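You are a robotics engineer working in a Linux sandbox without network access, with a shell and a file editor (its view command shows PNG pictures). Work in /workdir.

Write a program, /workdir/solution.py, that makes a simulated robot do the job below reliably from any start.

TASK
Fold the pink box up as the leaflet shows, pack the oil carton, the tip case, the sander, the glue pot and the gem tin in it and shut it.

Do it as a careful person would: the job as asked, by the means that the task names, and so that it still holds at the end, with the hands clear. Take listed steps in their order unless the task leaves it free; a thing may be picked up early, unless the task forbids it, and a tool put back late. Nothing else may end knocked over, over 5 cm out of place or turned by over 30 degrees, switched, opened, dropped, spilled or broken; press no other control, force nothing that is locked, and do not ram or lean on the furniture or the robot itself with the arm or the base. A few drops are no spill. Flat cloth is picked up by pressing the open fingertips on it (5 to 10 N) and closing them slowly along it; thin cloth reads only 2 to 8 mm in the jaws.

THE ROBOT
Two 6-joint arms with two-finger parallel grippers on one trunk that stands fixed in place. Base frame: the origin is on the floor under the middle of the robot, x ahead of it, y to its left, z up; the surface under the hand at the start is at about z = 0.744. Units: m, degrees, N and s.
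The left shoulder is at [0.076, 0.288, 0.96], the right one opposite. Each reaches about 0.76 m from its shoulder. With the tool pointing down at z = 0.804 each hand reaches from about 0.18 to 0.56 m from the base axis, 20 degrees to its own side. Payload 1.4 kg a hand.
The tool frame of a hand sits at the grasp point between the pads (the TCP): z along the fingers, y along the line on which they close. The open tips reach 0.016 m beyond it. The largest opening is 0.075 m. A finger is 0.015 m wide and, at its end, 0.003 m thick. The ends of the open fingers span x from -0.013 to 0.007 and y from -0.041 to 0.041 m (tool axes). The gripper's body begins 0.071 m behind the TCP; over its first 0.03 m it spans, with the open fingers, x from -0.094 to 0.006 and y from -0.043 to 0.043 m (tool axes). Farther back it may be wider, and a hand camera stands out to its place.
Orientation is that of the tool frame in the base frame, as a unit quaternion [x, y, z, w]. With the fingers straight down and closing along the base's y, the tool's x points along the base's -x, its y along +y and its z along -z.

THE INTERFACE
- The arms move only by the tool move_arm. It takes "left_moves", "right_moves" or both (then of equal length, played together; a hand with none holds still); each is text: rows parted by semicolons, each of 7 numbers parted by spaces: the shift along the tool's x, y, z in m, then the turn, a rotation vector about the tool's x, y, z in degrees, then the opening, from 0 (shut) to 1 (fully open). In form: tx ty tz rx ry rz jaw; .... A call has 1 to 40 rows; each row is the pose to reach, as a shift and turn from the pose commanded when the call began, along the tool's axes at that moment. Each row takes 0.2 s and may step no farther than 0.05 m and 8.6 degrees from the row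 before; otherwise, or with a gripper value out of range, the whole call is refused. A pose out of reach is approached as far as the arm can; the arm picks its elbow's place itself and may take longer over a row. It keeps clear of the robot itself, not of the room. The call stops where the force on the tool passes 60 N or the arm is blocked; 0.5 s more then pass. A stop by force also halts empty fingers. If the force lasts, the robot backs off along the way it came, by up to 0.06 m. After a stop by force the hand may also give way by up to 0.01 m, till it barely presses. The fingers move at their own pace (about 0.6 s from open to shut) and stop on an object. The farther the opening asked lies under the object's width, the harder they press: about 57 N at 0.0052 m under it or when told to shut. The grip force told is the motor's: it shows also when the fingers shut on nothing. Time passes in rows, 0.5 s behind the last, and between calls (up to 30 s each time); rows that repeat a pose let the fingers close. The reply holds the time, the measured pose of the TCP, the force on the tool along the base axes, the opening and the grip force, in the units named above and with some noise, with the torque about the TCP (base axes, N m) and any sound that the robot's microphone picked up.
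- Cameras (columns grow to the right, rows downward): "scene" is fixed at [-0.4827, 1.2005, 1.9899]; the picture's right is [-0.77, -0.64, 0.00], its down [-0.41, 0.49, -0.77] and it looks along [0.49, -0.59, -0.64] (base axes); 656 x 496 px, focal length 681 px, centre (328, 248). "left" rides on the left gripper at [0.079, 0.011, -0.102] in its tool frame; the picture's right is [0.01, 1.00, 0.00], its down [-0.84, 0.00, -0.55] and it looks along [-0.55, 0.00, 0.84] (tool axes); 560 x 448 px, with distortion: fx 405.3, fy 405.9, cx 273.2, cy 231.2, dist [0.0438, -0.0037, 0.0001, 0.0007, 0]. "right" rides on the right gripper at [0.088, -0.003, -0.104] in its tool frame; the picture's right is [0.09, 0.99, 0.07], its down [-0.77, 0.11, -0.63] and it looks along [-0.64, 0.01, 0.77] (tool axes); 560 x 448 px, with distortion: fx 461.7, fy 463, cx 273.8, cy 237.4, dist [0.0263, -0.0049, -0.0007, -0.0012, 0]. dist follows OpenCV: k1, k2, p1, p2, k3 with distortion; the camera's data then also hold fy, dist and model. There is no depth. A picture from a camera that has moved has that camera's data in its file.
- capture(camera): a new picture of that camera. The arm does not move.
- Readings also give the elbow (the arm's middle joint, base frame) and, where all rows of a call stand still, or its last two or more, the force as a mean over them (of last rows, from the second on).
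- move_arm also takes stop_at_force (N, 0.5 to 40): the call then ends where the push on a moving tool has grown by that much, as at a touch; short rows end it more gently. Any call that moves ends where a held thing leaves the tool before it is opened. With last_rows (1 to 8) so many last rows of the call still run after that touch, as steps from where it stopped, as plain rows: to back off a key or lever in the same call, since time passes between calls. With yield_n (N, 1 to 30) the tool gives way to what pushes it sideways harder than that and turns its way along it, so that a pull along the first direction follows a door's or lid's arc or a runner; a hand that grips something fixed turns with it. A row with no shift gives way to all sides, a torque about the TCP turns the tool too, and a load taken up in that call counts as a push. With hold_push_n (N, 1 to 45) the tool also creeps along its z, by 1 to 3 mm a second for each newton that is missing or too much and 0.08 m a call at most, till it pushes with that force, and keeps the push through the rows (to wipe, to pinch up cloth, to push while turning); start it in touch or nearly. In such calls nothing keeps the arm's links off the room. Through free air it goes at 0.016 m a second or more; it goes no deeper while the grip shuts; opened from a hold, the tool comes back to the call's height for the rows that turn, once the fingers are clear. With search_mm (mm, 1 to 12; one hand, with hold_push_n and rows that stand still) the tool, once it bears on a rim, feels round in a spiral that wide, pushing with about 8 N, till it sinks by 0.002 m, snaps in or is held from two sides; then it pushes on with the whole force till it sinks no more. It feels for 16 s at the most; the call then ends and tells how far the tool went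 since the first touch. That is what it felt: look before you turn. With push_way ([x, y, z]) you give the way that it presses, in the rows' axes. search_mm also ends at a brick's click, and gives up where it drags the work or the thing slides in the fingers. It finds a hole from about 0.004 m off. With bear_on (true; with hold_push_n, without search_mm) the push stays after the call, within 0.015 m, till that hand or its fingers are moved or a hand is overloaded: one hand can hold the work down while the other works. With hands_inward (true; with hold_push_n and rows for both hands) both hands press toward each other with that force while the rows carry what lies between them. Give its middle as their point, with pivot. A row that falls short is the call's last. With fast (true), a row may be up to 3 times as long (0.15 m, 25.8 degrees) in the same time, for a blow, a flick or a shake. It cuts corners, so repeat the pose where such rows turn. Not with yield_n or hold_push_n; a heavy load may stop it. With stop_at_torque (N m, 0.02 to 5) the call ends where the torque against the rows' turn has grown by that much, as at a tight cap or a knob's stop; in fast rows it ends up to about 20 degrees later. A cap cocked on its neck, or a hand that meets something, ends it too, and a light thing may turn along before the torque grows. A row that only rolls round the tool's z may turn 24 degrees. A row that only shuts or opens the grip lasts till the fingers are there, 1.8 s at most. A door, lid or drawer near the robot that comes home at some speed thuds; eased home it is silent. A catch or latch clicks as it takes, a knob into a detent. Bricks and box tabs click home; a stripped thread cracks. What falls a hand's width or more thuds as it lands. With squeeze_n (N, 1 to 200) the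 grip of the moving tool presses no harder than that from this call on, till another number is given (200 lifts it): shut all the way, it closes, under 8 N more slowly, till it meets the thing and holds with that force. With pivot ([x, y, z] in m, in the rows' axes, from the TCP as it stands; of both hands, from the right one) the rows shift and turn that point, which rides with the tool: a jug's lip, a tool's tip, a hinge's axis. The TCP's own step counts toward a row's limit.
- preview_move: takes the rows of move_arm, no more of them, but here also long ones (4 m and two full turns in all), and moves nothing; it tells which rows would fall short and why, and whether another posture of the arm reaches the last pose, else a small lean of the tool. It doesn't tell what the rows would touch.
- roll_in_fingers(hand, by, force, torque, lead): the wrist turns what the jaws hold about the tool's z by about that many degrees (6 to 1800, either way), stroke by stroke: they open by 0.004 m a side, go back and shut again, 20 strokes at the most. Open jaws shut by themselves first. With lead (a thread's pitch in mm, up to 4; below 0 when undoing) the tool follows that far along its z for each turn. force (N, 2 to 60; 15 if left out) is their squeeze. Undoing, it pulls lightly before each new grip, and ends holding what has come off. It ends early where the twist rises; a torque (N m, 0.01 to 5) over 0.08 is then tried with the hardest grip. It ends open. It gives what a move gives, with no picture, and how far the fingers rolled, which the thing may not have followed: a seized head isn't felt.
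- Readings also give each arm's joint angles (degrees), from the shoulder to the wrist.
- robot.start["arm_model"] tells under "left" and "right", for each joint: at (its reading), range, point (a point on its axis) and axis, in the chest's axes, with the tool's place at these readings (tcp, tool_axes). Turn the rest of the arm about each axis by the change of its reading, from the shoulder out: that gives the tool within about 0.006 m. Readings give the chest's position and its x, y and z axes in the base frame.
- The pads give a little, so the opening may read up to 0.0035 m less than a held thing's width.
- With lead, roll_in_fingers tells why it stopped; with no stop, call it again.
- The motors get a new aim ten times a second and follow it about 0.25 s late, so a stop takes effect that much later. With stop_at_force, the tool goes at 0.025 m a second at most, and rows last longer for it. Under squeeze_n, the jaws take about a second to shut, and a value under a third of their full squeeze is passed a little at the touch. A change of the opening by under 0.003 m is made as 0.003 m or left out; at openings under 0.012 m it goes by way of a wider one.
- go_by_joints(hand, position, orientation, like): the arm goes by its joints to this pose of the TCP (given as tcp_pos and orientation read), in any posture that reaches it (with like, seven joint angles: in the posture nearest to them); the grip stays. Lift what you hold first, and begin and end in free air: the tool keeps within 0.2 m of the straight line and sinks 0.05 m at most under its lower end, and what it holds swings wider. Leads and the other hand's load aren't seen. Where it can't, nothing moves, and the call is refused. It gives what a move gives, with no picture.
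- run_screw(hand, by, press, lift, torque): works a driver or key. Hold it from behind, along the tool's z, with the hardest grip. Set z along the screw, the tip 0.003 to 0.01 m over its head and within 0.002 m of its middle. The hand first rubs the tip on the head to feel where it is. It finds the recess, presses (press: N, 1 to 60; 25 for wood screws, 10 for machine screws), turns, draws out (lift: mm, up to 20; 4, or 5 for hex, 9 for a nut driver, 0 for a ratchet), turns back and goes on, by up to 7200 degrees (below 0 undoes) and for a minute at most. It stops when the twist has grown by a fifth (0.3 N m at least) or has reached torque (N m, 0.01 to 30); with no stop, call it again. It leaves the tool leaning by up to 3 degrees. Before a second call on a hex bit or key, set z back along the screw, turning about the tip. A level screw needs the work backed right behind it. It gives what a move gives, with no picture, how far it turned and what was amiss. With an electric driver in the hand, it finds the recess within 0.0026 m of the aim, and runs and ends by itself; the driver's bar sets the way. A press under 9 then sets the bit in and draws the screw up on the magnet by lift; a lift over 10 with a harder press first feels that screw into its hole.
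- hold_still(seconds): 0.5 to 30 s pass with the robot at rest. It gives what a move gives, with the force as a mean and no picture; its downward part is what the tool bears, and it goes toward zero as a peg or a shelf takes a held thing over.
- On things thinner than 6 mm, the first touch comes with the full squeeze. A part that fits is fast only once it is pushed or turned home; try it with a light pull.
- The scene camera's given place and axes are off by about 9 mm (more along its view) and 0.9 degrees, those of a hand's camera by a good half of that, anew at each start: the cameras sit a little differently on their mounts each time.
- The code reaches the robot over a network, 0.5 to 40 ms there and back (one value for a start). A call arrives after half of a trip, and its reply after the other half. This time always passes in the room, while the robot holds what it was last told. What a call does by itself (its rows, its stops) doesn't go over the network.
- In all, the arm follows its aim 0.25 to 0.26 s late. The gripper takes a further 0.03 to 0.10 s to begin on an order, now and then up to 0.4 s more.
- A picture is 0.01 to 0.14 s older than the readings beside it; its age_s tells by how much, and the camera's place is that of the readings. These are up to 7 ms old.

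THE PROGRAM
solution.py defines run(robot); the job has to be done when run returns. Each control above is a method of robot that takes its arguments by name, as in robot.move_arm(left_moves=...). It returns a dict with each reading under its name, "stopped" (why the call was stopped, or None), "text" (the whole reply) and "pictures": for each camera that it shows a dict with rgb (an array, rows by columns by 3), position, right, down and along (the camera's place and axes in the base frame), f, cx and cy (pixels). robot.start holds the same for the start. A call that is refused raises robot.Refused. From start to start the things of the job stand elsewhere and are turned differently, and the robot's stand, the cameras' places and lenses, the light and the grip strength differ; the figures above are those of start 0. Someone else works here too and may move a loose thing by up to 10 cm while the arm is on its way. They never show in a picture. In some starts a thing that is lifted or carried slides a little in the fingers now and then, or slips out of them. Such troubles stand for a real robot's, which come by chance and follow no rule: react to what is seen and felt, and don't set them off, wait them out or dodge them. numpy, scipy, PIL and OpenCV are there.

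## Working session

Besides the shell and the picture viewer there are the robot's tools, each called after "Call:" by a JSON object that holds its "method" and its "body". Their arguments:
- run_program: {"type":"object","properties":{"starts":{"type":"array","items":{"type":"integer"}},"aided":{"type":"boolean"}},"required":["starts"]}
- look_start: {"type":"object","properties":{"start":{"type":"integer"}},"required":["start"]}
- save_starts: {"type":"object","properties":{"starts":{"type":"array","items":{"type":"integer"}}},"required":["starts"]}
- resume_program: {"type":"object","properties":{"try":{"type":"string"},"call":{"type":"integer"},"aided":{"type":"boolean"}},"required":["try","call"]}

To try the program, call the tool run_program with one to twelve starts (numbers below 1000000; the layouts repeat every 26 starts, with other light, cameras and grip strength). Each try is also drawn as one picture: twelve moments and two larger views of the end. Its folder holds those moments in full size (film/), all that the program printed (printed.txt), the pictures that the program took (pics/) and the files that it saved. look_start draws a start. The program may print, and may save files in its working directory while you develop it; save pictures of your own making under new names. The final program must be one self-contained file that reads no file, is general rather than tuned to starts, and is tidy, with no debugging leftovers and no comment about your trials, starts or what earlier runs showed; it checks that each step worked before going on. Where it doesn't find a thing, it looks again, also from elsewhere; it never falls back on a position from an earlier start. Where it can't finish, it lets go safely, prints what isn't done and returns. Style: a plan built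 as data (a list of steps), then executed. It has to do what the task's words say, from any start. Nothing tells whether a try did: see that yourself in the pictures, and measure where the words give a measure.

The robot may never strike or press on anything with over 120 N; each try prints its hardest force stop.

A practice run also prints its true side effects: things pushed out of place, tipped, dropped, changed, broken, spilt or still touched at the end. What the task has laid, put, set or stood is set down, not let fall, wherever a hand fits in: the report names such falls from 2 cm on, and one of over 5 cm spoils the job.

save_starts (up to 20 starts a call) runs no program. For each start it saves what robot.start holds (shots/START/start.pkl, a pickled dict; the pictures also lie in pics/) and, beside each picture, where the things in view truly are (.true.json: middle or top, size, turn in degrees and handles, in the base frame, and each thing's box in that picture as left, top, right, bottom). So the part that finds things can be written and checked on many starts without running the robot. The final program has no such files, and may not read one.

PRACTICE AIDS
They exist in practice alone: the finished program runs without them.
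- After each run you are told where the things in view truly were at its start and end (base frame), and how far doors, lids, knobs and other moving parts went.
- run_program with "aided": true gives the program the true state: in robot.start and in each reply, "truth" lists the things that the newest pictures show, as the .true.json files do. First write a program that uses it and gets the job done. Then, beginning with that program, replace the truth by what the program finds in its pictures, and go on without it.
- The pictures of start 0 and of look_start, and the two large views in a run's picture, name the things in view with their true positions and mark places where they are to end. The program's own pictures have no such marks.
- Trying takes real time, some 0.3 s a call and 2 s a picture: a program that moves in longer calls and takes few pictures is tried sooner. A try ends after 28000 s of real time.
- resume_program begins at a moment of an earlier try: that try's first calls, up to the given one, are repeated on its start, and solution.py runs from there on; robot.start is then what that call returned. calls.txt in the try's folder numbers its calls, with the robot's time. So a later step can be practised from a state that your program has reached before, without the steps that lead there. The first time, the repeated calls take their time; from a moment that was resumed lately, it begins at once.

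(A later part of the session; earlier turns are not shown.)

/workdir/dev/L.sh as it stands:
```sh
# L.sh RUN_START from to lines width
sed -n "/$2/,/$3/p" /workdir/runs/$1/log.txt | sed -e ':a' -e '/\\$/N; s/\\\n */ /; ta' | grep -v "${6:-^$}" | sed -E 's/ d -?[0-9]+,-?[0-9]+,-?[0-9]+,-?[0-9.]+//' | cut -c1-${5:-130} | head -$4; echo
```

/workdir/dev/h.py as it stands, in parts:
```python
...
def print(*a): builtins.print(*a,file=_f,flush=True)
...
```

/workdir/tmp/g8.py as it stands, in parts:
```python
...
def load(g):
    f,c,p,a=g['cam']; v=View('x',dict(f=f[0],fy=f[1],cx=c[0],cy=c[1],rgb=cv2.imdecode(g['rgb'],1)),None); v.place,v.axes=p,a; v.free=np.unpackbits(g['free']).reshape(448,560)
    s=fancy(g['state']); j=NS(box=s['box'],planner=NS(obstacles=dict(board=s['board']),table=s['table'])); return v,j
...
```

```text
truly, at the start (base frame, m): pink box middle [0.435, 0.231, 0.75], turned -12.0 degrees; oil carton middle [0.592, -0.16, 0.766], turned 64.0 degrees; pink box inside top [0.435, 0.232, 0.751], turned -12.0 degrees; tip case middle [0.533, -0.15, 0.765], turned 48.0 degrees; sander middle [0.501, -0.097, 0.766], turned 57.0 degrees; glue pot middle [0.429, -0.121, 0.766], turned -1.0 degrees; gem tin middle [0.426, -0.069, 0.766], turned 41.0 degrees; pink box left front ear middle [0.296, 0.154, 0.75], turned to -0.0 degrees (shut 90.0, open 0.0); pink box wall top middle [0.409, 0.105, 0.75], turned to -0.0 degrees (shut 90.0, open 0.0); pink box inner wall middle [0.404, 0.079, 0.75], turned to -0.0 degrees (shut 90.0, open 0.0); pink box front wall middle [0.415, 0.132, 0.75], turned to -0.0 degrees (shut 90.0, open 0.0); pink box left side middle [0.317, 0.255, 0.75], turned to -0.0 degrees (shut 90.0, open 0.0); pink box right front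 ear middle [0.533, 0.106, 0.75], turned to -0.0 degrees (shut 90.0, open 0.0); pink box left back ear middle [0.337, 0.353, 0.75], turned to 0.0 degrees (shut 90.0, open 0.0); pink box back wall middle [0.455, 0.329, 0.75], turned to -0.0 degrees (shut 90.0, open 0.0); pink box right side middle [0.553, 0.206, 0.75], turned to 0.0 degrees (shut 90.0, open 0.0)
truly, at the end (base frame, m): pink box middle [0.38, 0.131, 0.75], turned -20.0 degrees; pink box wall top middle [0.355, 0.062, 0.799], turned to 78.7 degrees (shut 90.0, open 0.0); pink box lid flap middle [0.358, 0.069, 0.778], turned to 87.5 degrees (shut 90.0, open 0.0); pink box lid middle [0.382, 0.137, 0.798], turned to 92.2 degrees (shut 90.0, open 0.0); pink box inner wall middle [0.357, 0.065, 0.776], turned to 100.2 degrees (shut 90.0, open 0.0); pink box front wall middle [0.354, 0.059, 0.774], turned to 89.5 degrees (shut 90.0, open 0.0); pink box left back ear middle [0.339, 0.224, 0.774], turned to 89.7 degrees (shut 90.0, open 0.0); pink box left front ear middle [0.292, 0.084, 0.774], turned to 89.6 degrees (shut 90.0, open 0.0); pink box left lid wing middle [0.296, 0.165, 0.78], turned to 94.8 degrees (shut 90.0, open 0.0); pink box back wall middle [0.406, 0.204, 0.774], turned to 87.8 degrees (shut 90.0, open 0.0); pink box left side middle [0.289, 0.163, 0.774], turned to 89.2 degrees (shut 90.0, open 0.0); pink box right lid wing middle [0.466, 0.104, 0.78], turned to 94.8 degrees (shut 90.0, open 0.0); pink box right side middle [0.471, 0.099, 0.774], turned to 89.2 degrees (shut 90.0, open 0.0); kit goods board middle [0.496, -0.116, 0.753], turned -121.0 degrees
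truly, parts that move: pink box left front ear turns from 90 (shut) to 0 (open) degrees: -0 at the start, -26.7 to 172 on the way, 89.6 at the end; pink box wall top turns from 90 (shut) to 0 (open) degrees: -0 at the start, -0 to 98.7 on the way, 78.7 at the end; pink box inner wall turns from 90 (shut) to 0 (open) degrees: -0 at the start, -0 to 117.6 on the way, 100.2 at the end; pink box front wall turns from 90 (shut) to 0 (open) degrees: -0 at the start, -0.8 to 91 on the way, 89.5 at the end; pink box left side turns from 90 (shut) to 0 (open) degrees: -0 at the start, -0 to 145.7 on the way, 89.2 at the end; pink box right front ear turns from 90 (shut) to 0 (open) degrees: -0 at the start, -22.5 to 172 on the way, 89.6 at the end; pink box left back ear turns from 90 (shut) to 0 (open) degrees: 0 at the start, -26.7 to 172 on the way, 89.7 at the end; pink box back wall turns from 90 (shut) to 0 (open) degrees: -0 at the start, -0.9 to 90.7 on the way, 87.8 at the end

start 98: the program ran to its end; ended at 1238 s after 850 calls; force stops 0; side effects: none; picture: runs/152_start98/film.png
truly, at the start (base frame, m): pink box middle [0.435, 0.09, 0.737], turned -7.0 degrees; oil carton middle [0.505, -0.335, 0.754], turned 31.0 degrees; pink box inside top [0.435, 0.092, 0.739], turned -7.0 degrees; tip case middle [0.46, -0.302, 0.753], turned -134.0 degrees; sander middle [0.438, -0.253, 0.755], turned -125.0 degrees; glue pot middle [0.372, -0.139, 0.754], turned 21.0 degrees; gem tin middle [0.363, -0.2, 0.754], turned 162.0 degrees; pink box left front ear middle [0.303, 0.003, 0.737], turned to -0.0 degrees (shut 90.0, open 0.0); pink box left side middle [0.315, 0.105, 0.737], turned to 0.0 degrees (shut 90.0, open 0.0); pink box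 front wall middle [0.423, -0.01, 0.737], turned to -0.0 degrees (shut 90.0, open 0.0); pink box wall top middle [0.42, -0.037, 0.737], turned to -0.0 degrees (shut 90.0, open 0.0); pink box inner wall middle [0.417, -0.064, 0.737], turned to -0.0 degrees (shut 90.0, open 0.0); pink box left back ear middle [0.327, 0.204, 0.737], turned to 0.0 degrees (shut 90.0, open 0.0); pink box back wall middle [0.447, 0.19, 0.737], turned to -0.0 degrees (shut 90.0, open 0.0); pink box right front ear middle [0.543, -0.026, 0.737], turned to -0.0 degrees (shut 90.0, open 0.0); pink box left lid wing middle [0.349, 0.301, 0.737], turned to 0.0 degrees (shut 90.0, open 0.0)
truly, at the end (base frame, m): pink box middle [0.364, 0.092, 0.737], turned -19.0 degrees; pink box wall top middle [0.34, 0.022, 0.786], turned to 86.2 degrees (shut 90.0, open 0.0); pink box lid middle [0.367, 0.098, 0.786], turned to 92.1 degrees (shut 90.0, open 0.0); pink box lid flap middle [0.343, 0.03, 0.767], turned to 87.4 degrees (shut 90.0, open 0.0); pink box inner wall middle [0.341, 0.026, 0.762], turned to 93.0 degrees (shut 90.0, open 0.0); pink box front wall middle [0.339, 0.019, 0.761], turned to 89.4 degrees (shut 90.0, open 0.0); pink box left back ear middle [0.323, 0.184, 0.761], turned to 89.4 degrees (shut 90.0, open 0.0); pink box back wall middle [0.39, 0.165, 0.761], turned to 87.3 degrees (shut 90.0, open 0.0); pink box left lid wing middle [0.28, 0.126, 0.768], turned to 91.6 degrees (shut 90.0, open 0.0); pink box right lid wing middle [0.452, 0.065, 0.768], turned to 92.3 degrees (shut 90.0, open 0.0); pink box left side middle [0.273, 0.124, 0.761], turned to 90.0 degrees (shut 90.0, open 0.0); pink box right side middle [0.455, 0.059, 0.761], turned to 90.6 degrees (shut 90.0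, open 0.0); kit goods board middle [0.423, -0.263, 0.741], turned -142.0 degrees
truly, parts that move: pink box left front ear turns from 90 (shut) to 0 (open) degrees: -0 at the start, -25.9 to 172 on the way, 89.6 at the end; pink box left side turns from 90 (shut) to 0 (open) degrees: 0 at the start, 0 to 145.4 on the way, 90 at the end; pink box front wall turns from 90 (shut) to 0 (open) degrees: -0 at the start, -2.4 to 91.2 on the way, 89.4 at the end; pink box wall top turns from 90 (shut) to 0 (open) degrees: -0 at the start, -0 to 98.3 on the way, 86.2 at the end; pink box inner wall turns from 90 (shut) to 0 (open) degrees: -0 at the start, -0 to 119.3 on the way, 93 at the end; pink box left back ear turns from 90 (shut) to 0 (open) degrees: 0 at the start, -25.9 to 172 on the way, 89.4 at the end; pink box back wall turns from 90 (shut) to 0 (open) degrees: -0 at the start, -0.9 to 90.6 on the way, 87.3 at the end; pink box right front ear turns from 90 (shut) to 0 (open) degrees: -0 at the start, -17.3 to 172 on the way, 89.6 at the end

start 102: the program ran to its end; ended at 1515 s after 1085 calls; force stops 0; side effects: none; picture: runs/152_start102/film.png
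truly, at the start (base frame, m): pink box middle [0.48, 0.114, 0.736], turned -12.0 degrees; oil carton middle [0.548, -0.192, 0.754], turned -83.0 degrees; pink box inside top [0.48, 0.116, 0.738], turned -12.0 degrees; tip case middle [0.491, -0.188, 0.753], turned -94.0 degrees; sander middle [0.412, -0.202, 0.753], turned 72.0 degrees; glue pot middle [0.654, -0.244, 0.753], turned -99.0 degrees; gem tin middle [0.6, -0.213, 0.752], turned 163.0 degrees; pink box left front ear middle [0.34, 0.04, 0.736], turned to -0.0 degrees (shut 90.0, open 0.0); pink box left side middle [0.362, 0.14, 0.736], turned to 0.0 degrees (shut 90.0, open 0.0); pink box front wall middle [0.458, 0.015, 0.736], turned to -0.0 degrees (shut 90.0, open 0.0); pink box wall top middle [0.452, -0.011, 0.736], turned to -0.0 degrees (shut 90.0, open 0.0); pink box inner wall middle [0.447, -0.038, 0.736], turned to -0.0 degrees (shut 90.0, open 0.0); pink box left back ear middle [0.384, 0.238, 0.736], turned to 0.0 degrees (shut 90.0, open 0.0); kit goods board middle [0.535, -0.205, 0.74], turned 81.0 degrees; pink box back wall middle [0.502, 0.212, 0.736], turned to -0.0 degrees (shut 90.0, open 0.0); pink box right front ear middle [0.576, -0.012, 0.736], turned to -0.0 degrees (shut 90.0, open 0.0)
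truly, at the end (base frame, m): pink box middle [0.405, 0.095, 0.736], turned -21.0 degrees; pink box wall top middle [0.378, 0.026, 0.785], turned to 87.0 degrees (shut 90.0, open 0.0); pink box lid flap middle [0.381, 0.034, 0.767], turned to 87.8 degrees (shut 90.0, open 0.0); pink box front wall middle [0.377, 0.023, 0.761], turned to 89.4 degrees (shut 90.0, open 0.0); pink box inner wall middle [0.379, 0.03, 0.761], turned to 92.1 degrees (shut 90.0, open 0.0); pink box lid middle [0.407, 0.101, 0.786], turned to 91.7 degrees (shut 90.0, open 0.0); pink box left back ear middle [0.366, 0.188, 0.761], turned to 89.4 degrees (shut 90.0, open 0.0); pink box left lid wing middle [0.321, 0.131, 0.767], turned to 91.0 degrees (shut 90.0, open 0.0); pink box back wall middle [0.433, 0.167, 0.761], turned to 87.3 degrees (shut 90.0, open 0.0); pink box right lid wing middle [0.49, 0.065, 0.767], turned to 94.8 degrees (shut 90.0, open 0.0); pink box left side middle [0.315, 0.13, 0.761], turned to 89.9 degrees (shut 90.0, open 0.0); pink box right side middle [0.494, 0.06, 0.761], turned to 90.2 degrees (shut 90.0, open 0.0); kit goods board middle [0.535, -0.2, 0.74], turned 82.0 degrees
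truly, parts that move: pink box left front ear turns from 90 (shut) to 0 (open) degrees: -0 at the start, -18 to 172 on the way, 89.6 at the end; pink box left side turns from 90 (shut) to 0 (open) degrees: 0 at the start, 0 to 142.6 on the way, 89.9 at the end; pink box front wall turns from 90 (shut) to 0 (open) degrees: -0 at the start, -0.1 to 90.9 on the way, 89.4 at the end; pink box wall top turns from 90 (shut) to 0 (open) degrees: -0 at the start, -0 to 95.3 on the way, 87 at the end; pink box inner wall turns from 90 (shut) to 0 (open) degrees: -0 at the start, -0 to 114.2 on the way, 92.1 at the end; pink box left back ear turns from 90 (shut) to 0 (open) degrees: 0 at the start, -18 to 172 on the way, 89.4 at the end; pink box back wall turns from 90 (shut) to 0 (open) degrees: -0 at the start, -0.2 to 90.7 on the way, 87.3 at the end; pink box right front ear turns from 90 (shut) to 0 (open) degrees: -0 at the start, -20 to 172 on the way, 89.6 at the end

start 85: the program ran to its end; ended at 1322 s after 993 calls; force stops 0; side effects: none; picture: runs/152_start85/film.png
truly, at the start (base frame, m): pink box middle [0.393, 0.118, 0.743], turned -94.0 degrees; oil carton middle [0.419, -0.286, 0.761], turned 7.0 degrees; pink box inside top [0.395, 0.118, 0.745], turned -94.0 degrees; tip case middle [0.385, -0.242, 0.76], turned 12.0 degrees; sander middle [0.383, -0.169, 0.76], turned -157.0 degrees; glue pot middle [0.345, -0.136, 0.76], turned 142.0 degrees; gem tin middle [0.349, -0.086, 0.76], turned -23.0 degrees; pink box front wall middle [0.293, 0.125, 0.743], turned to -0.0 degrees (shut 90.0, open 0.0); pink box right front ear middle [0.282, 0.005, 0.743], turned to -0.0 degrees (shut 90.0, open 0.0); pink box wall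 top middle [0.265, 0.127, 0.743], turned to -0.0 degrees (shut 90.0, open 0.0); kit goods board middle [0.37, -0.194, 0.746], turned -163.0 degrees; pink box inner wall middle [0.238, 0.129, 0.743], turned to -0.0 degrees (shut 90.0, open 0.0); pink box right side middle [0.384, -0.002, 0.743], turned to 0.0 degrees (shut 90.0, open 0.0); pink box left front ear middle [0.3, 0.246, 0.743], turned to -0.0 degrees (shut 90.0, open 0.0); pink box back wall middle [0.494, 0.11, 0.743], turned to -0.0 degrees (shut 90.0, open 0.0); pink box right back ear middle [0.484, -0.01, 0.743], turned to 0.0 degrees (shut 90.0, open 0.0)
truly, at the end (base frame, m): pink box middle [0.353, 0.094, 0.743], turned -17.0 degrees; pink box inside top [0.353, 0.096, 0.745], turned -17.0 degrees; pink box wall top middle [0.331, 0.024, 0.791], turned to 89.3 degrees (shut 90.0, open 0.0); pink box lid middle [0.355, 0.101, 0.791], turned to 93.0 degrees (shut 90.0, open 0.0); pink box lid flap middle [0.334, 0.032, 0.77], turned to 86.6 degrees (shut 90.0, open 0.0); pink box inner wall middle [0.332, 0.028, 0.768], turned to 89.9 degrees (shut 90.0, open 0.0); pink box front wall middle [0.33, 0.021, 0.767], turned to 89.4 degrees (shut 90.0, open 0.0); pink box left back ear middle [0.308, 0.185, 0.767], turned to 89.4 degrees (shut 90.0, open 0.0); pink box back wall middle [0.376, 0.168, 0.767], turned to 87.4 degrees (shut 90.0, open 0.0); pink box left lid wing middle [0.268, 0.125, 0.772], turned to 94.5 degrees (shut 90.0, open 0.0); pink box left side middle [0.261, 0.123, 0.767], turned to 89.6 degrees (shut 90.0, open 0.0); pink box right lid wing middle [0.441, 0.071, 0.772], turned to 93.1 degrees (shut 90.0, open 0.0); pink box right side middle [0.445, 0.066, 0.767], turned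 to 90.3 degrees (shut 90.0, open 0.0); kit goods board middle [0.373, -0.196, 0.746], turned -164.0 degrees
truly, parts that move: pink box front wall turns from 90 (shut) to 0 (open) degrees: -0 at the start, -1.5 to 91.4 on the way, 89.4 at the end; pink box right front ear turns from 90 (shut) to 0 (open) degrees: -0 at the start, -28.2 to 172 on the way, 89.6 at the end; pink box wall top turns from 90 (shut) to 0 (open) degrees: -0 at the start, -0 to 98.4 on the way, 89.3 at the end; pink box inner wall turns from 90 (shut) to 0 (open) degrees: -0 at the start, -0 to 122 on the way, 89.9 at the end; pink box right side turns from 90 (shut) to 0 (open) degrees: 0 at the start, 0 to 146.8 on the way, 90.3 at the end; pink box left front ear turns from 90 (shut) to 0 (open) degrees: -0 at the start, -27.7 to 172 on the way, 89.6 at the end; pink box back wall turns from 90 (shut) to 0 (open) degrees: -0 at the start, -0.9 to 90.7 on the way, 87.4 at the end; pink box right back ear turns from 90 (shut) to 0 (open) degrees: 0 at the start, -28.1 to 172 on the way, 89.4 at the end

start 60: the program ran to its end; ended at 1467 s after 980 calls; force stops 0; side effects: none; picture: runs/152_start60/film.png
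truly, at the start (base frame, m): pink box middle [0.391, 0.229, 0.749], turned -79.0 degrees; oil carton middle [0.375, 0.027, 0.765], turned -145.0 degrees; pink box inside top [0.392, 0.229, 0.75], turned -79.0 degrees; tip case middle [0.417, -0.021, 0.764], turned -160.0 degrees; sander middle [0.464, -0.09, 0.765], turned -126.0 degrees; glue pot middle [0.533, -0.086, 0.764], turned 135.0 degrees; gem tin middle [0.513, -0.15, 0.765], turned 76.0 degrees; pink box front wall middle [0.292, 0.21, 0.749], turned to -0.0 degrees (shut 90.0, open 0.0); pink box right front ear middle [0.312, 0.092, 0.749], turned to -0.0 degrees (shut 90.0, open 0.0); pink box wall top middle [0.265, 0.205, 0.749], turned to -0.0 degrees (shut 90.0, open 0.0); pink box inner wall middle [0.238, 0.2, 0.749], turned to -0.0 degrees (shut 90.0, open 0.0); pink box right side middle [0.413, 0.11, 0.749], turned to 0.0 degrees (shut 90.0, open 0.0); pink box left front ear middle [0.268, 0.328, 0.749], turned to -0.0 degrees (shut 90.0, open 0.0); pink box left side middle [0.368, 0.347, 0.749], turned to 0.0 degrees (shut 90.0, open 0.0); pink box back wall middle [0.49, 0.247, 0.749], turned to -0.0 degrees (shut 90.0, open 0.0); pink box right back ear middle [0.511, 0.129, 0.749], turned to 0.0 degrees (shut 90.0, open 0.0)
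truly, at the end (base frame, m): pink box middle [0.374, 0.174, 0.749], turned -10.0 degrees; pink box wall top middle [0.361, 0.102, 0.797], turned to 88.4 degrees (shut 90.0, open 0.0); pink box lid middle [0.375, 0.181, 0.796], turned to 93.0 degrees (shut 90.0, open 0.0); pink box lid flap middle [0.362, 0.11, 0.776], turned to 86.5 degrees (shut 90.0, open 0.0); pink box inner wall middle [0.362, 0.106, 0.774], turned to 90.8 degrees (shut 90.0, open 0.0); pink box left front ear middle [0.294, 0.114, 0.773], turned to 89.6 degrees (shut 90.0, open 0.0); pink box front wall middle [0.36, 0.099, 0.773], turned to 89.4 degrees (shut 90.0, open 0.0); pink box left lid wing middle [0.286, 0.194, 0.778], turned to 96.0 degrees (shut 90.0, open 0.0); pink box left side middle [0.278, 0.191, 0.773], turned to 89.3 degrees (shut 90.0, open 0.0); pink box left back ear middle [0.318, 0.259, 0.773], turned to 89.4 degrees (shut 90.0, open 0.0); pink box back wall middle [0.387, 0.251, 0.773], turned to 87.4 degrees (shut 90.0, open 0.0); pink box right lid wing middle [0.464, 0.163, 0.778], turned to 93.1 degrees (shut 90.0, open 0.0); pink box right side middle [0.469, 0.158, 0.773], turned to 89.7 degrees (shut 90.0, open 0.0); kit goods board middle [0.467, -0.06, 0.752], turned 44.0 degrees
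truly, parts that move: pink box front wall turns from 90 (shut) to 0 (open) degrees: -0 at the start, -1.1 to 91.4 on the way, 89.4 at the end; pink box right front ear turns from 90 (shut) to 0 (open) degrees: -0 at the start, -19.7 to 172 on the way, 89.6 at the end; pink box wall top turns from 90 (shut) to 0 (open) degrees: -0 at the start, -0 to 98.8 on the way, 88.4 at the end; pink box inner wall turns from 90 (shut) to 0 (open) degrees: -0 at the start, -0 to 120.7 on the way, 90.8 at the end; pink box right side turns from 90 (shut) to 0 (open) degrees: 0 at the start, 0 to 143.1 on the way, 89.7 at the end; pink box left front ear turns from 90 (shut) to 0 (open) degrees: -0 at the start, -21.3 to 172 on the way, 89.6 at the end; pink box left side turns from 90 (shut) to 0 (open) degrees: 0 at the start, 0 to 143.7 on the way, 89.3 at the end; pink box back wall turns from 90 (shut) to 0 (open) degrees: -0 at the start, -1.7 to 91 on the way, 87.4 at the end

start 62: the program ran to its end; ended at 1253 s after 889 calls; force stops 0; side effects: none; picture: runs/152_start62/film.png
truly, at the start (base frame, m): pink box middle [0.38, 0.153, 0.738], turned -79.0 degrees; oil carton middle [0.572, -0.078, 0.754], turned 77.0 degrees; pink box inside top [0.381, 0.153, 0.739], turned -79.0 degrees; tip case middle [0.512, -0.09, 0.753], turned 87.0 degrees; sander middle [0.446, -0.109, 0.754], turned -120.0 degrees; glue pot middle [0.375, -0.122, 0.754], turned -83.0 degrees; gem tin middle [0.345, -0.063, 0.755], turned 113.0 degrees; pink box front wall middle [0.281, 0.133, 0.738], turned to -0.0 degrees (shut 90.0, open 0.0); pink box wall top middle [0.254, 0.128, 0.738], turned to -0.0 degrees (shut 90.0, open 0.0); pink box inner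 wall middle [0.228, 0.122, 0.738], turned to -0.0 degrees (shut 90.0, open 0.0); pink box right front ear middle [0.303, 0.014, 0.738], turned to -0.0 degrees (shut 90.0, open 0.0); pink box right side middle [0.403, 0.034, 0.738], turned to 0.0 degrees (shut 90.0, open 0.0); pink box left front ear middle [0.256, 0.251, 0.738], turned to -0.0 degrees (shut 90.0, open 0.0); pink box left side middle [0.356, 0.271, 0.738], turned to 0.0 degrees (shut 90.0, open 0.0); pink box back wall middle [0.479, 0.172, 0.738], turned to -0.0 degrees (shut 90.0, open 0.0); pink box right back ear middle [0.502, 0.054, 0.738], turned to 0.0 degrees (shut 90.0, open 0.0)
truly, at the end (base frame, m): pink box middle [0.356, 0.106, 0.738], turned -19.0 degrees; pink box wall top middle [0.332, 0.037, 0.786], turned to 84.7 degrees (shut 90.0, open 0.0); pink box lid middle [0.359, 0.113, 0.786], turned to 92.5 degrees (shut 90.0, open 0.0); pink box lid flap middle [0.335, 0.045, 0.766], turned to 87.1 degrees (shut 90.0, open 0.0); pink box inner wall middle [0.334, 0.04, 0.763], turned to 94.5 degrees (shut 90.0, open 0.0); pink box front wall middle [0.331, 0.034, 0.762], turned to 89.4 degrees (shut 90.0, open 0.0); pink box left front ear middle [0.269, 0.059, 0.762], turned to 89.6 degrees (shut 90.0, open 0.0); pink box left back ear middle [0.315, 0.199, 0.762], turned to 89.4 degrees (shut 90.0, open 0.0); pink box left lid wing middle [0.272, 0.14, 0.768], turned to 93.4 degrees (shut 90.0, open 0.0); pink box left side middle [0.265, 0.138, 0.762], turned to 89.4 degrees (shut 90.0, open 0.0); pink box back wall middle [0.382, 0.18, 0.762], turned to 87.4 degrees (shut 90.0, open 0.0); pink box right lid wing middle [0.444, 0.08, 0.768], turned to 93.7 degrees (shut 90.0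, open 0.0); pink box right side middle [0.448, 0.074, 0.762], turned to 89.9 degrees (shut 90.0, open 0.0); kit goods board middle [0.459, -0.092, 0.741], turned -88.0 degrees
truly, parts that move: pink box front wall turns from 90 (shut) to 0 (open) degrees: -0 at the start, -0.7 to 91.2 on the way, 89.4 at the end; pink box wall top turns from 90 (shut) to 0 (open) degrees: -0 at the start, -0 to 98.4 on the way, 84.7 at the end; pink box inner wall turns from 90 (shut) to 0 (open) degrees: -0 at the start, -0 to 120.2 on the way, 94.5 at the end; pink box right front ear turns from 90 (shut) to 0 (open) degrees: -0 at the start, -21.3 to 172 on the way, 89.6 at the end; pink box right side turns from 90 (shut) to 0 (open) degrees: 0 at the start, 0 to 143.7 on the way, 89.9 at the end; pink box left front ear turns from 90 (shut) to 0 (open) degrees: -0 at the start, -21.2 to 172 on the way, 89.6 at the end; pink box left side turns from 90 (shut) to 0 (open) degrees: 0 at the start, 0 to 143.7 on the way, 89.4 at the end; pink box back wall turns from 90 (shut) to 0 (open) degrees: -0 at the start, -0.9 to 90.6 on the way, 87.4 at the end
```

```bash
cd /workdir; bash dev/L.sh 152_start100 '== oil carton' '== tip case' 30 170; cat src/l_pack.py
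```

```text
== oil carton #849 t1110 cpu139
  sight v211 gem 5,-6,0 glu 4,-4,0 oil 5,-5,-1 tip 4,-4,-0 san 5,-5,-1
 > stow #855
  .stand right 0.9,0.1 rej1 2s
  glance v214 0.80 (387,204,-11) LID=43/? RW=93/95
  sight v215 glu 4,-1,0 gem 4,-4,0
    settle 1,1,0 e -1,-0,-0  gap 32.3  gap 32.3  settle 0,0,0 e -3,-3,-0  sight v218 glu 5,-2,0 IN -23,-68
 > stow #882
  .stand right 0.7,0.4 rej0 1s
  glance v221 0.83 (387,203,-12) RBE=92/92
  sight v222 gem 6,-4,0 oil 11,-6,-1 san 9,-4,0
    settle 0,0,0 e -1,-1,-0  gap 30.7  gap 30.7  settle 0,2,0 e -2,-1,1  sight v225 gem 4,-4,0 IN -22,-27
 > stow #908
  .stand right 2.7,0.5 rej1 2s
  glance v228 0.77 (388,205,-12) LBE=95/?
  sight v229 oil 4,-2,-1 san 4,-3,-1
    settle 0,0,0 e -1,-0,-0  gap 25.6  gap 25.6  settle 0,0,0 e -2,-2,-1  sight v232 san 5,-3,0 IN 26,-43
    settle -1,3,1 e -0,0,1  sight v235 oil 4,-4,-1 tip 4,-5,0
 > stow #983
  shift to 380,180 -60
  look v238 0.88 (379,187,-59) LW=90/92
  .stand right -,2.9,-,2.2,5.5,1.0,5.0,1.2,5.2,2.8,-,-,2.2,-,0.2,0.5,-,5.5,0.1,-,1.2,-,1.2 rej16 17s
  glance v241 0.80 (379,187,-59) BW=38/39
  sight v242 oil 5,-3,-1 tip 5,-5,-0
    settle 2,1,0 e 1,0,0  gap 30.1  gap 30.1  !! 1053 heard: crack
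    settle 1,1,0 e 1,2,1  sight v245 oil 5,-0,-0 IN 28,39
== tip case #1060 t1323 cpu176



GOODS = ("oil carton", "tip case", "sander", "glue pot", "gem tin")
# Places on the floor (mm) that leave room for the fingers, the wings and the flap.
CUBOID_SLOTS = [(29, -41, 0), (29, 37, 0), (-21, 40, 0)]
TIN_SLOTS = [(-21, -21, 0), (-21, -62, 0)]


def free_slots(job, good):
    slots = np.array(TIN_SLOTS if good.round else CUBOID_SLOTS) / 1000
    taken = sum((other.block.distance(slots) < 0.01 for other in job.packed.values()), np.zeros(len(slots)))
    return slots[taken == taken.min()] + CARD / 2 * Z


def floor_at(job, place):
    place = np.r_[place[:2], job.box.origin[2]]
    on_board, in_box = (block.distance(place) < 0.001 for block in (job.planner.obstacles["board"], job.box.slab("floor")))
    return job.planner.table + (CARD if in_box else BOARD * on_board)


def in_box_axes(job, good):
    return replace(good, origin=(good.origin - job.box.origin) @ rot(Z, job.box.turn),
                   turn=0 if good.round else good.turn - job.box.turn)


def tick_off(job):
    """Count as packed what lies in the box, clear of where the wings and the flap come down."""
    for name, good in list(job.goods.items()):
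        u, v, _ = in_box_axes(job, good).corners.T
        if -0.058 < u.min() and u.max() < 0.08 and abs(v).max() < 0.089:
            job.packed[name] = in_box_axes(job, forget(job, name))


def note(job, goods):
    job.goods |= goods
    job.planner.obstacles |= {name: good.block for name, good in goods.items()}
    return goods


def sight(job, views):
    """Note the unpacked goods that the views show, and return them. On the pink floor, hues can deceive."""
    def possible(name, good):
        if name in job.packed or any(other.near(in_box_axes(job, good)) for other in job.packed.values()):
            return False
        return name in job.carried or job.box.slab("floor").distance(good.origin) > 0.01

    return note(job, {name: good for view in views for name, good in find_goods(view, partial(floor_at, job))
                      if possible(name, good)})


def forget(job, name):
    del job.planner.obstacles[name]
    return job.goods.pop(name)


def seek(job, name, *first):
    """Look for a thing: at the given places, then on and around the board and the box."""
    board, box = job.planner.obstacles["board"], job.box.origin
    board.high[2] = BOARD  # from now on each thing on it is kept clear of singly
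    around = [board.shift + board.turn @ (x, y, 0) for x, y in ((0, 0), (0.13, 0), (-0.13, 0), (0, 0.1), (0, -0.1))]
    for place, swing in zip((*first, *around, (board.shift + box) / 2, box), cycle((-30, 10))):
        with suppress(Failed):
            if name in sight(job, job.pictures([box, place], swing, 78)[:2]):
                return tick_off(job)
    raise Failed(f"the {name} is nowhere to be seen")


def effort(job, good):
    """The cost of the best way to pick a thing up."""
    return min(job.planner.rate(picking(h, good), repeat(job.box), 1)[1][0] for h in HANDS)


def rake(job, name):
    """Rake a thing over the board to where it is easier to pick up. Tells whether that was worth while."""
    def trouble(by):
        way = good.corners + np.linspace(0.3, 1, 4)[:, None, None] * by
        room = min([other.block.distance(way).mean(0).min() for other in job.goods.values()], default=1)
        moved = replace(good, origin=good.origin + by)
        return effort(job, moved) + 0.4 * shortfall(max(room, 0), 0.015) + 50 * max(board.distance(moved.origin + 0.3 * by), 0)

    board, now, good = job.planner.obstacles["board"], effort(job, job.goods[name]), forget(job, name)
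    length, turn = grid((0.04, 0.07), np.arange(0, 360, 30) + good.turn)
    shifts = length[:, None] * rot(Z, turn)[:, :, 0]
    troubles = np.array([trouble(by) for by in shifts])
    note(job, {name: good})
    strokes = [raking(h, name, good, shifts[k], troubles[k] - troubles.min()) for k in np.argsort(troubles)[:8] for h in HANDS]
    choice = job.cheapest(([job.box] * 5, [stroke, job.viewer(OTHER[stroke.hand], job.box.origin, 5)]) for stroke in strokes)
    if troubles.min() + choice[0] / 2 + 0.3 > now:
        return False
    hand, way, _ = job.engage(choice)
    forget(job, name)
    job.rig.settle(hand, way[1:])
    seek(job, name, way[3].at)
    return True


@contextmanager
def carrying(job, hand):
    """If a move fails, lower what the hand holds before it is let go."""
    try:
        yield
    except Failed:
        aim = job.rig.aim[hand].about(TIP)
        if job.rig.gap(hand) > 0.012:
            job.rig.move({hand: replace(aim.shifted((floor_at(job, aim.at) + 0.01 - aim.at[2]) * Z), jaw=0)}, 0.04)
        raise


def stow(job, name):
    """Take a thing with a light grip, set it down in its slot and see where it lies."""
    def draft(box, hand):
        return [box] * 8, [packing(hand, planned, box, free_slots(job, planned)), job.viewer(OTHER[hand], box.origin, 8)]

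    rig, planned = job.rig, job.goods[name]
    hand, way, _ = job.engage(job.stand(draft, (0.34, 0.04, -25)))
    box = job.box
    job.glance()
    forget(job, name)
    if name not in sight(job, [job.eyes.take(hand)]):
        before, job.unseen[name] = job.unseen.get(name), planned
        if not (before and before.near(planned)):
            raise Failed(f"the {name} is not to be seen from close by")
        note(job, {name: planned})  # a look from elsewhere has shown that it does lie here
    good = job.goods[name]
    if not good.near(planned):
        raise Failed(f"the {name} is not where it was")
    good = replace(forget(job, name), turn=planned.turn + wrap(good.turn - planned.turn, 180))
    _, above, hover, grasp, lifted = (aim.carried(planned, good) for aim in way[:5])
    over, low, laid = (replace(aim.carried(box, job.box), jaw=0) for aim in way[5:])

    rig.squeeze = 7
    rig.move({hand: above})
    if rig.settle(hand, [hover, grasp])[2] < -0.011:
        raise Failed(f"the fingers do not get down beside the {name}")
    for gap in (good.width - 0.005, 0):  # told to shut at once, the fingers could overshoot and crush it
        rig.move({hand: [replace(rig.aim[hand], jaw=gap / OPENING)] * 6})
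    job.expect(hand, 0.018, 0.045, f"the fingers missed the {name}")
    job.carried.add(name)
    with carrying(job, hand):
        rig.move({hand: replace(lifted, jaw=0)})
        rig.travel(job.planner.route({hand: over}, job.box)[0], {hand: over})
        job.expect(hand, 0.012, 0.045, f"the {name} has slipped out")
        rig.settle(hand, [low, replace(laid, force=-Z)])
    jaw = (rig.gap(hand) + 0.012) / OPENING
    rig.move({hand: [replace(rig.aim[hand], jaw=jaw), replace(over, jaw=jaw)]}, rows=5)
    rig.squeeze = 200
    seek(job, name, job.box.origin, laid.at)


def pack(job, name):
    """A thing that is hard to get at waits for the easier ones, or is raked to a better place."""
    for missing in (other for other in GOODS if other not in job.goods | job.packed):
        with suppress(Failed):
            seek(job, missing)
    if name not in job.packed and job.goods:
        efforts = {other: effort(job, good) for other, good in job.goods.items()}
        first = name if efforts.get(name, 1) < 0.7 else min(efforts, key=efforts.get)
        if efforts[first] < 0.7 or not rake(job, first):
            stow(job, first)
    return name in job.packed
```

```bash
cd /workdir && cat > dev/board.py <<'E'
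import pickle,sys,numpy as np
for d in sys.argv[1:]:
    L=pickle.load(open('runs/'+d+'/log.pkl','rb')); last=None; out=[]
    for i,e in enumerate(L['log']):
        for t in e['truth'] or ():
            if 'board' in t['name']:
                c=np.array(t['centre'])
                if last is None or np.linalg.norm(c-last)>0.004: out.append('#%d %s %d,%d,%d'%(e['n'],e['step'],*c[:2]*1000,t['yaw'])); last=c
    print(d,' | '.join(out))
E
python3 dev/board.py 152_start97 152_start94 152_start85; grep -E '^==|^ >|shift|\.stand|: |!!' runs/152_start97/log.txt | cut -c1-90 | head -70
```

```text
152_start97 #1 blank 336,-85,-172 | #974 tip case 349,-170,175 | #1101 sander 348,-175,174 | #1369 lid 344,-177,176
152_start94 #1 blank 435,-109,-17 | #1038 lid 440,-113,-19
152_start85 #1 blank 370,-194,-163
== blank #0 t0 cpu0
== left side and right side #49 t29 cpu8
 > catch_draft #53
  .stand right -,0.1 rej1 2s
 > sweep_side #73
  .stand right -,0.0 rej0 1s
 > catch_draft #102
  shift to 360,200 0
  .stand left -,-,0.1,-,0.6,0.1,0.0,0.1,-,0.1,- rej1 5s
 > sweep_side #140
  .stand left 0.0,- rej0 0s
== right front ear #163 t175 cpu25
 > roll_tab #163
  shift to 400,200 -40
  .stand left -,-,1.5,4.6,-,-,-,-,0.7,0.8,0.0,0.5,-,0.1,0.0,0.5,0.6,1.4,0.6 rej1 11s
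 > fold_ear #212
  shift to 460,180 -10
  .stand right -,1.3,-,0.4,0.0,0.4,-,0.1,0.0,-,0.3,-,0.4 rej0 7s
  !! 245 right hand out of reach, approached as far as the arm can: row 10 (row 10: the ar
right front ear: a pose was out of reach
 > fold_ear #262
  .stand right -,0.5 rej1 1s
== right back ear #281 t312 cpu47
 > roll_tab #281
  .stand left 0.5,2.5 rej0 1s
  !! 295 right hand out of reach, approached as far as the arm can: row 10 (row 10: the ar
right back ear: a pose was out of reach
  !! 298 right hand out of reach, approached as far as the arm can: row 1 (row 1: the arm 
 > fold_ear #312
  shift to 400,200 -40
  .stand right 3.0,-,2.1,-,1.3,5.5,3.3,-,-,0.8,0.1,0.5,-,0.3,0.0,-,0.9,-,0.9 rej0 9s
== left front ear #362 t400 cpu60
 > roll_tab #362
  .stand left 0.1,- rej0 1s
 > fold_ear #380
  .stand left 0.2,- rej0 0s
== left back ear #398 t453 cpu62
 > roll_tab #398
  .stand left 0.1,- rej0 1s
 > fold_ear #416
  .stand left 0.2,- rej0 1s
 > roll_tab #434
  .stand left 0.1,- rej0 1s
 > fold_ear #452
  .stand left 0.1,- rej0 1s
== front wall #470 t569 cpu69
 > front_draft #470
  .stand left 0.2,- rej0 0s
 > front_draft #494
  .stand left 0.7,- rej0 0s
  !! 538 heard: click, click
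== back wall #551 t688 cpu77
 > raise_back #551
  shift to 380,300 -20
  .stand right -,2.2,-,1.8,-,2.6,-,-,-,2.4,-,-,-,1.3,-,-,-,1.3,-,-,0.1,0.2,-,- rej0 10s
 > lead_lid #597
  .stand right -,0.1 rej0 1s
== left wing #615 t785 cpu89
 > roll_tab #615
  shift to 440,140 20
  .stand left -,-,-,-,0.2,-,0.3,0.3,-,-,0.1,0.2,-,0.2,- rej0 4s
 > fold_wing #651
  shift to 400,180 40
  .stand left -,-,1.2,-,0.4,-,0.1,0.3,5.1,0.2,0.0,0.2,-,0.2,- rej0 7s
  !! 685 stopped in row 9 (left hand): the held thing left the tool; the commanded pose is
== right wing #696 t908 cpu102
 > roll_tab #696
  shift to 500,80 -20
  .stand right -,-,-,-,-,-,-,-,-,-,-,-,-,-,-,-,-,0.5,0.1,0.3,-,0.2,0.0,- rej4 7s
 > fold_wing #738
```

```bash
cd /workdir && sed -i "s/if 'board' in t\['name'\]:/if t['name'] in WHAT:/; s/^for d in sys.argv\[1:\]:/WHAT=sys.argv[1]\nfor d in sys.argv[2:]:/" dev/board.py; python3 dev/board.py 'glue pot' 152_start97 | cut -c1-400; python3 dev/board.py 'sander' 152_start97 | cut -c1-400; bash dev/L.sh 152_start97 '== right wing' '== tip case' 40 120; sed -n 1040,1058p runs/152_start100/calls.txt | cut -c1-150
```

```text
152_start97 #1 blank 322,20,-42 | #955 tip case 360,-65,-55 | #1083 sander 359,-69,-56 | #1144 glue pot 460,21,-35 | #1190 lid 395,160,-24 | #1229 lid 429,156,36 | #1297 lid 452,99,-24 | #1341 lid 383,160,25
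152_start97 #1 blank 335,-80,-149 | #955 tip case 349,-165,-162 | #1083 sander 349,-169,-163 | #1118 sander 443,117,-81 | #1190 lid 360,252,-69 | #1229 lid 332,171,-9 | #1297 lid 416,191,-69 | #1341 lid 293,194,-21
== right wing #696 t908 cpu102
 > roll_tab #696
  shift to 500,80 -20
  look v190 0.83 (499,84,-20) RBE=89/92 BW=49/?
  .stand right -,-,-,-,-,-,-,-,-,-,-,-,-,-,-,-,-,0.5,0.1,0.3,-,0.2,0.0,- rej4 7s
  glance v193 0.72 (499,84,-20) LW=95/94
  look v196 0.87 (499,85,-20) RW=61/61
 > fold_wing #738
  shift to 380,200 -20
  look v199 0.84 (380,202,-20) 
  .stand right -,-,-,0.2,0.1,0.3,-,0.4,0.0,-,0.2,-,0.2 rej0 4s
  glance v202 0.72 (382,200,-20) LBE=99/96
    gap 4.4 -0,-0,2
  look v205 0.81 (387,201,-20) LID=33/38 RW=95/94
== flap #776 t1033 cpu115
 > roll_tab #776
  shift to 440,140 20
  look v208 0.87 (435,141,20) LBE=94/96
  .stand left -,1.2,-,4.7,0.7,-,0.1,0.7,-,0.2,0.0,0.7,-,0.8,- rej0 8s
  glance v211 0.75 (436,142,20) LBE=98/96 LID=37/? LW=90/94 RW=92/?
  look v214 0.86 (444,141,19) BW=15/? LID=33/? LW=94/94 FL=56/57
== oil carton #818 t1094 cpu124
  sight v217 gem -13,-8,0 glu -14,-7,0 oil -14,-7,-0 tip -15,-6,-0 san -14,-5,0
 > stow #824
  shift to 300,200 0
  look v220 0.85 (301,201,-0) LBE=94/96 RW=96/94
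  .stand right -,2.5,-,2.1,-,2.1,-,0.8,-,2.2,0.1,0.2,-,-,0.0,-,0.8,-,0.8 rej32 28s
  glance v223 0.79 (302,202,0) BW=11/13 LID=36/34
  sight v224 gem -13,-7,0 oil -14,-6,1 san -13,-6,-0
    settle 0,0,0 e -2,-0,-2  gap 29.2  gap 29.2  settle 0,0,0 e -3,-2,4  sight v227 oil -9,-4,-0 IN 28,-42
== tip case #906 t1179 cpu154

1040 1301.5 s move_arm
1041 1303.2 s move_arm
1042 1305.0 s move_arm
1043 1308.9 s move_arm
1044 1310.9 s move_arm
1045 1312.0 s move_arm
1046 1314.0 s move_arm
1047 1317.5 s move_arm
1048 1317.9 s preview_move
1049 1318.0 s preview_move
1050 1322.8 s move_arm
1051 1322.8 s capture
1052 1322.8 s capture
1053 1322.9 s capture
1054 1324.1 s preview_move
1055 1324.2 s preview_move
1056 1324.8 s preview_move
1057 1324.9 s preview_move
1058 1325.5 s preview_move
```

```bash
cd /workdir && cat src/e_plan.py
```

```text
@dataclass
class Stroke:
    """Candidates for one hand's way: its aims, what each candidate costs, and the panels it may touch."""

    hand: str
    aims: list
    cost: np.ndarray
    touches: tuple = ()
    margin: float = 0.0  # room to leave beyond the usual
    boxes: list = ()  # states of the box to keep clear of, in place of those of the move


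def shortfall(room, wanted):
    """Penalty that is 0 with the wanted room, 1 with none, and grows fast beyond."""
    lack = np.maximum(1 - room / wanted, 0)
    return lack ** 2 + 4 * np.maximum(lack - 0.8, 0)


def beyond_ends(penalties):
    """By how much the penalties along each way exceed those at its two ends."""
    return np.maximum(penalties - penalties[:, [0, -1]].max(1, keepdims=True), 0)


class Planner:
    """Chooses poses and routes that keep the arms clear of each other, the box and the room."""

    BODY = [Block(np.eye(3), np.zeros(3), np.array(low), np.array(high)) for low, high in (
        ((-0.13, -0.4, 0.86), (0.14, 0.4, 0.93)), ((-0.08, -0.08, 0), (0.08, 0.08, 1.8)),
        ((0, 0.25, 0.92), (0.17, 0.35, 1.05)), ((0, -0.35, 0.92), (0.17, -0.25, 1.05)))]
    USABLE = 6.0  # highest cost of a way that may be taken
    WANTED = np.where(np.arange(len(Arm.RADII)) < Arm.FINGERS, 0.008, 0.02)

    def __init__(self, rig):
        self.rig, self.obstacles, self.table = rig, {}, TABLE
        self.edge = 0, 0  # of the table: how far ahead of the robot it runs, and its slope
        self.shunned = []  # hands and joint angles with which a move has come to grief
        self.random = np.random.default_rng(0)

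    def clearance(self, balls, box, touches=()):
        """Free room around each ball."""
        room = balls[..., 2] - self.table
        for name in touches:
            room = np.minimum(room, (box.slab(name) if name in PANELS else self.obstacles[name]).distance(balls))
        if touches:
            room[..., Arm.RADII < 0.009] = 1
        for block in (*self.BODY, *(b for n, b in self.obstacles.items() if n not in touches),
                      *(box.slab(name) for name in PANELS if name not in touches)):
            room = np.minimum(room, block.distance(balls))
        return room - Arm.RADII

    @staticmethod
    def gap(first, second):
        """Least room between two arms' balls."""
        big = (Arm.RADII > 0.007) | (Arm.RADII < 0.0035)
        a, b, radii = first[..., big, :], second[..., big, :], Arm.RADII[big]
        squares = (a * a).sum(-1)[..., None] + (b * b).sum(-1)[..., None, :] - 2 * a @ np.swapaxes(b, -1, -2)
        return (np.sqrt(np.abs(squares)) - radii[:, None] - radii).min((-1, -2))

    def rate(self, stroke, boxes, keep):
        """The best candidates of a stroke: index, cost, and the balls as they stand and as commanded."""
        arm = self.rig.arm[stroke.hand]
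        q, room = map(np.array, zip(*(arm.inverse(*aim.pose) for aim in stroke.aims)))
        cost = stroke.cost + shortfall(room.min(0), 10) + (((q[0] - self.rig.joints(stroke.hand)) / 500) ** 2).sum(1)
        cost += sum(np.exp(-(((q[0] - joints) / 35) ** 2).sum(1)) for hand, joints in self.shunned if hand == stroke.hand)
        best = np.argsort(cost + 0.3 * self.random.random(len(cost)))[:np.clip((cost < cost.min() + 2).sum(), keep, 800)]
        cost, worst, balls = cost[best], 0, []
        for joints, aim, box in zip(q[:, best], (aim.pick(best) for aim in stroke.aims), stroke.boxes or boxes):
            led = joints + arm.strain(joints, aim.at, aim.force) - self.rig.offset[stroke.hand]
            balls.append([arm.balls(joints, aim.jaw), arm.balls(led, aim.jaw) - arm.shift])
            ends = np.minimum(led - arm.limits[:, 0], arm.limits[:, 1] - led).min(-1)
            body = np.min([block.distance(balls[-1][1]) - Arm.RADII for block in self.BODY], (0, 2))
            near = shortfall(self.clearance(balls[-1][0], box, stroke.touches), self.WANTED + stroke.margin).max(-1)
            worst = np.maximum(worst, near + shortfall(ends, 4) + shortfall(body, 0.03))
        order = np.argsort(cost + worst)[:keep]
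        return best[order], (cost + worst)[order], np.moveaxis(np.array(balls, np.float32), 2, 0)[order]

    def ranking(self, boxes, strokes):
        """Costs and ways of the usable pairs of two strokes' candidates, the best first."""
        index, cost, balls = self.rate(strokes[0], boxes, 12)
        if cost[0] > self.USABLE:
            return
        others, extra, beside = self.rate(strokes[1], boxes, 500)
        total, checked = cost[:, None] + extra + 0.15, set()
        while total.min() < self.USABLE:
            i, k = np.unravel_index(total.argmin(), total.shape)
            if i in checked:
                yield total[i, k], {s.hand: [aim.pick(n) for aim in s.aims] for s, n in zip(strokes, (index[i], others[k]))}
                total[:, k] = np.inf
                total[i] += np.inf if len(index) > 1 else 0
            else:
                gaps = np.array([self.gap(balls[i], other).min(0) for other in beside]) - [0, 0.012]
                total[i] += shortfall(gaps, np.array([0.035, 0.018])).max(-1) - 0.15
                checked.add(i)

    def overhang(self, places, least=0.064):
        """Penalty for the box's middle near the table's edge."""
        return shortfall(places[..., 0] - self.edge[0] - self.edge[1] * places[..., 1] - least, 0.03)

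    def crowding(self, box, poses):
        """Penalty for the box at poses (x, y, heading) near other things."""
        places = np.concatenate([poses[..., :2], np.full_like(poses[..., :1], box.origin[2])], -1)
        rim = (box.rim - box.origin) @ rot(Z, box.turn - poses[..., 2]) + places[..., None, :]
        room = np.min([block.distance(rim).min(-1) for block in self.obstacles.values()], 0)
        return shortfall(room, 0.03)

    def path(self, box, goal):
        """States of the box on a free way over the table, and how much worse that is than its ends."""
        ends = np.array([[*b.origin[:2], b.turn] for b in (box, goal)])
        s = np.linspace(0, 1, 9)[:, None]
        bulges = np.c_[tuple(grid((0, -0.03, 0.03, -0.06), (0, -0.03, 0.03), (0, -12, 12)))]
        poses = ends[0] + s * (ends[1] - ends[0]) + 4 * s * (1 - s) * bulges[:, None]
        price = beyond_ends(self.crowding(box, poses) + self.overhang(poses, 0.025)).max(1)
        best = np.argmin(price + np.abs(bulges) @ [2, 2, 0.005])
        return [box.moved(*pose) for pose in poses[best]], price[best]

    def stations(self, box, wish):
        """Free places for the box, spreading out from the wished one. It can be turned only by a standing side."""
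        turns = range(-60, 81, 10) if box.standing else [box.turn]
        poses = np.c_[tuple(grid(np.arange(0.3, 0.53, 0.02), np.arange(0, 0.31, 0.02), turns))]
        bad, scale = self.crowding(box, poses) + self.overhang(poses), np.array([0.04, 0.07, 20])
        score = np.linalg.norm((poses - wish) / scale, axis=1) + 4 * bad + 100 * (bad > 0.7)
        for _ in range(60):
            best = np.argmin(score)
            if score[best] < 100 and self.path(box, box.moved(*poses[best]))[1] < 1.5:
                yield box.moved(*poses[best])
            score += 3 * np.exp(-(((poses - poses[best]) / scale) ** 2).sum(1))

    def route(self, aims, box):
        """Rows of joint angles that take the hands to these aims through free air."""
        rig = self.rig
        ends = np.array([[rig.arm[h].inverse(*a.get(h, rig.aim[h]).pose)[0] for h in HANDS] for a in ({}, aims)])
        moving = np.ptp(ends, axis=0).max(1, keepdims=True) > 0

        def curve(bulges, count):
            s = np.linspace(0, 1, count)[:, None, None]
            bulge = (1 - s) * bulges[:, :1] + s * bulges[:, 1:]
            return ends[0] + s * (ends[1] - ends[0]) + 4 * s * (1 - s) * bulge

        def price(bulges):
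            q = curve(bulges, 26)
            balls = [rig.arm[h].balls(q[:, :, k], max(rig.aim[h].jaw, aims.get(h, rig.aim[h]).jaw))
                     for k, h in enumerate(HANDS)]
            bad, touching = shortfall(self.gap(*balls), 0.04), 0
            for k, h in enumerate(HANDS):
                if h in aims:
                    (low, high), room = rig.arm[h].limits.T, self.clearance(balls[k], box)
                    bad += shortfall(np.minimum(q[:, :, k] - low, high - q[:, :, k]).min(-1), 5)
                    bad += shortfall(room.min(-1), 0.025)
                    touching += beyond_ends(shortfall(room, 0.006)).max(-1)
            return (beyond_ends(bad) + touching).sum(1)

        best, spread = np.zeros((1, 2, 2, 6)), 16
        for _ in range(6 if price(best)[0] > 0.02 else 0):
            tries = best + spread * moving * self.random.normal(size=(60, 2, 2, 6)) * np.linspace(0, 1, 60)[:, None, None, None]
            best, spread = tries[[np.argmin(price(tries) + (tries ** 2).sum((1, 2, 3)) / 2e4)]], spread * 0.8
        fine = curve(best, 200)[0]
        way = np.r_[0, np.cumsum((np.abs(np.diff(fine, axis=0)) / [6, 7, 7, 8, 8, 8]).max((1, 2)))]
        eased = (1 - np.cos(np.linspace(0, np.pi, int(way[-1] * 1.2) + 4))) / 2
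        return fine[np.minimum(np.searchsorted(way, eased * way[-1]), 199)], price(best)[0]
```

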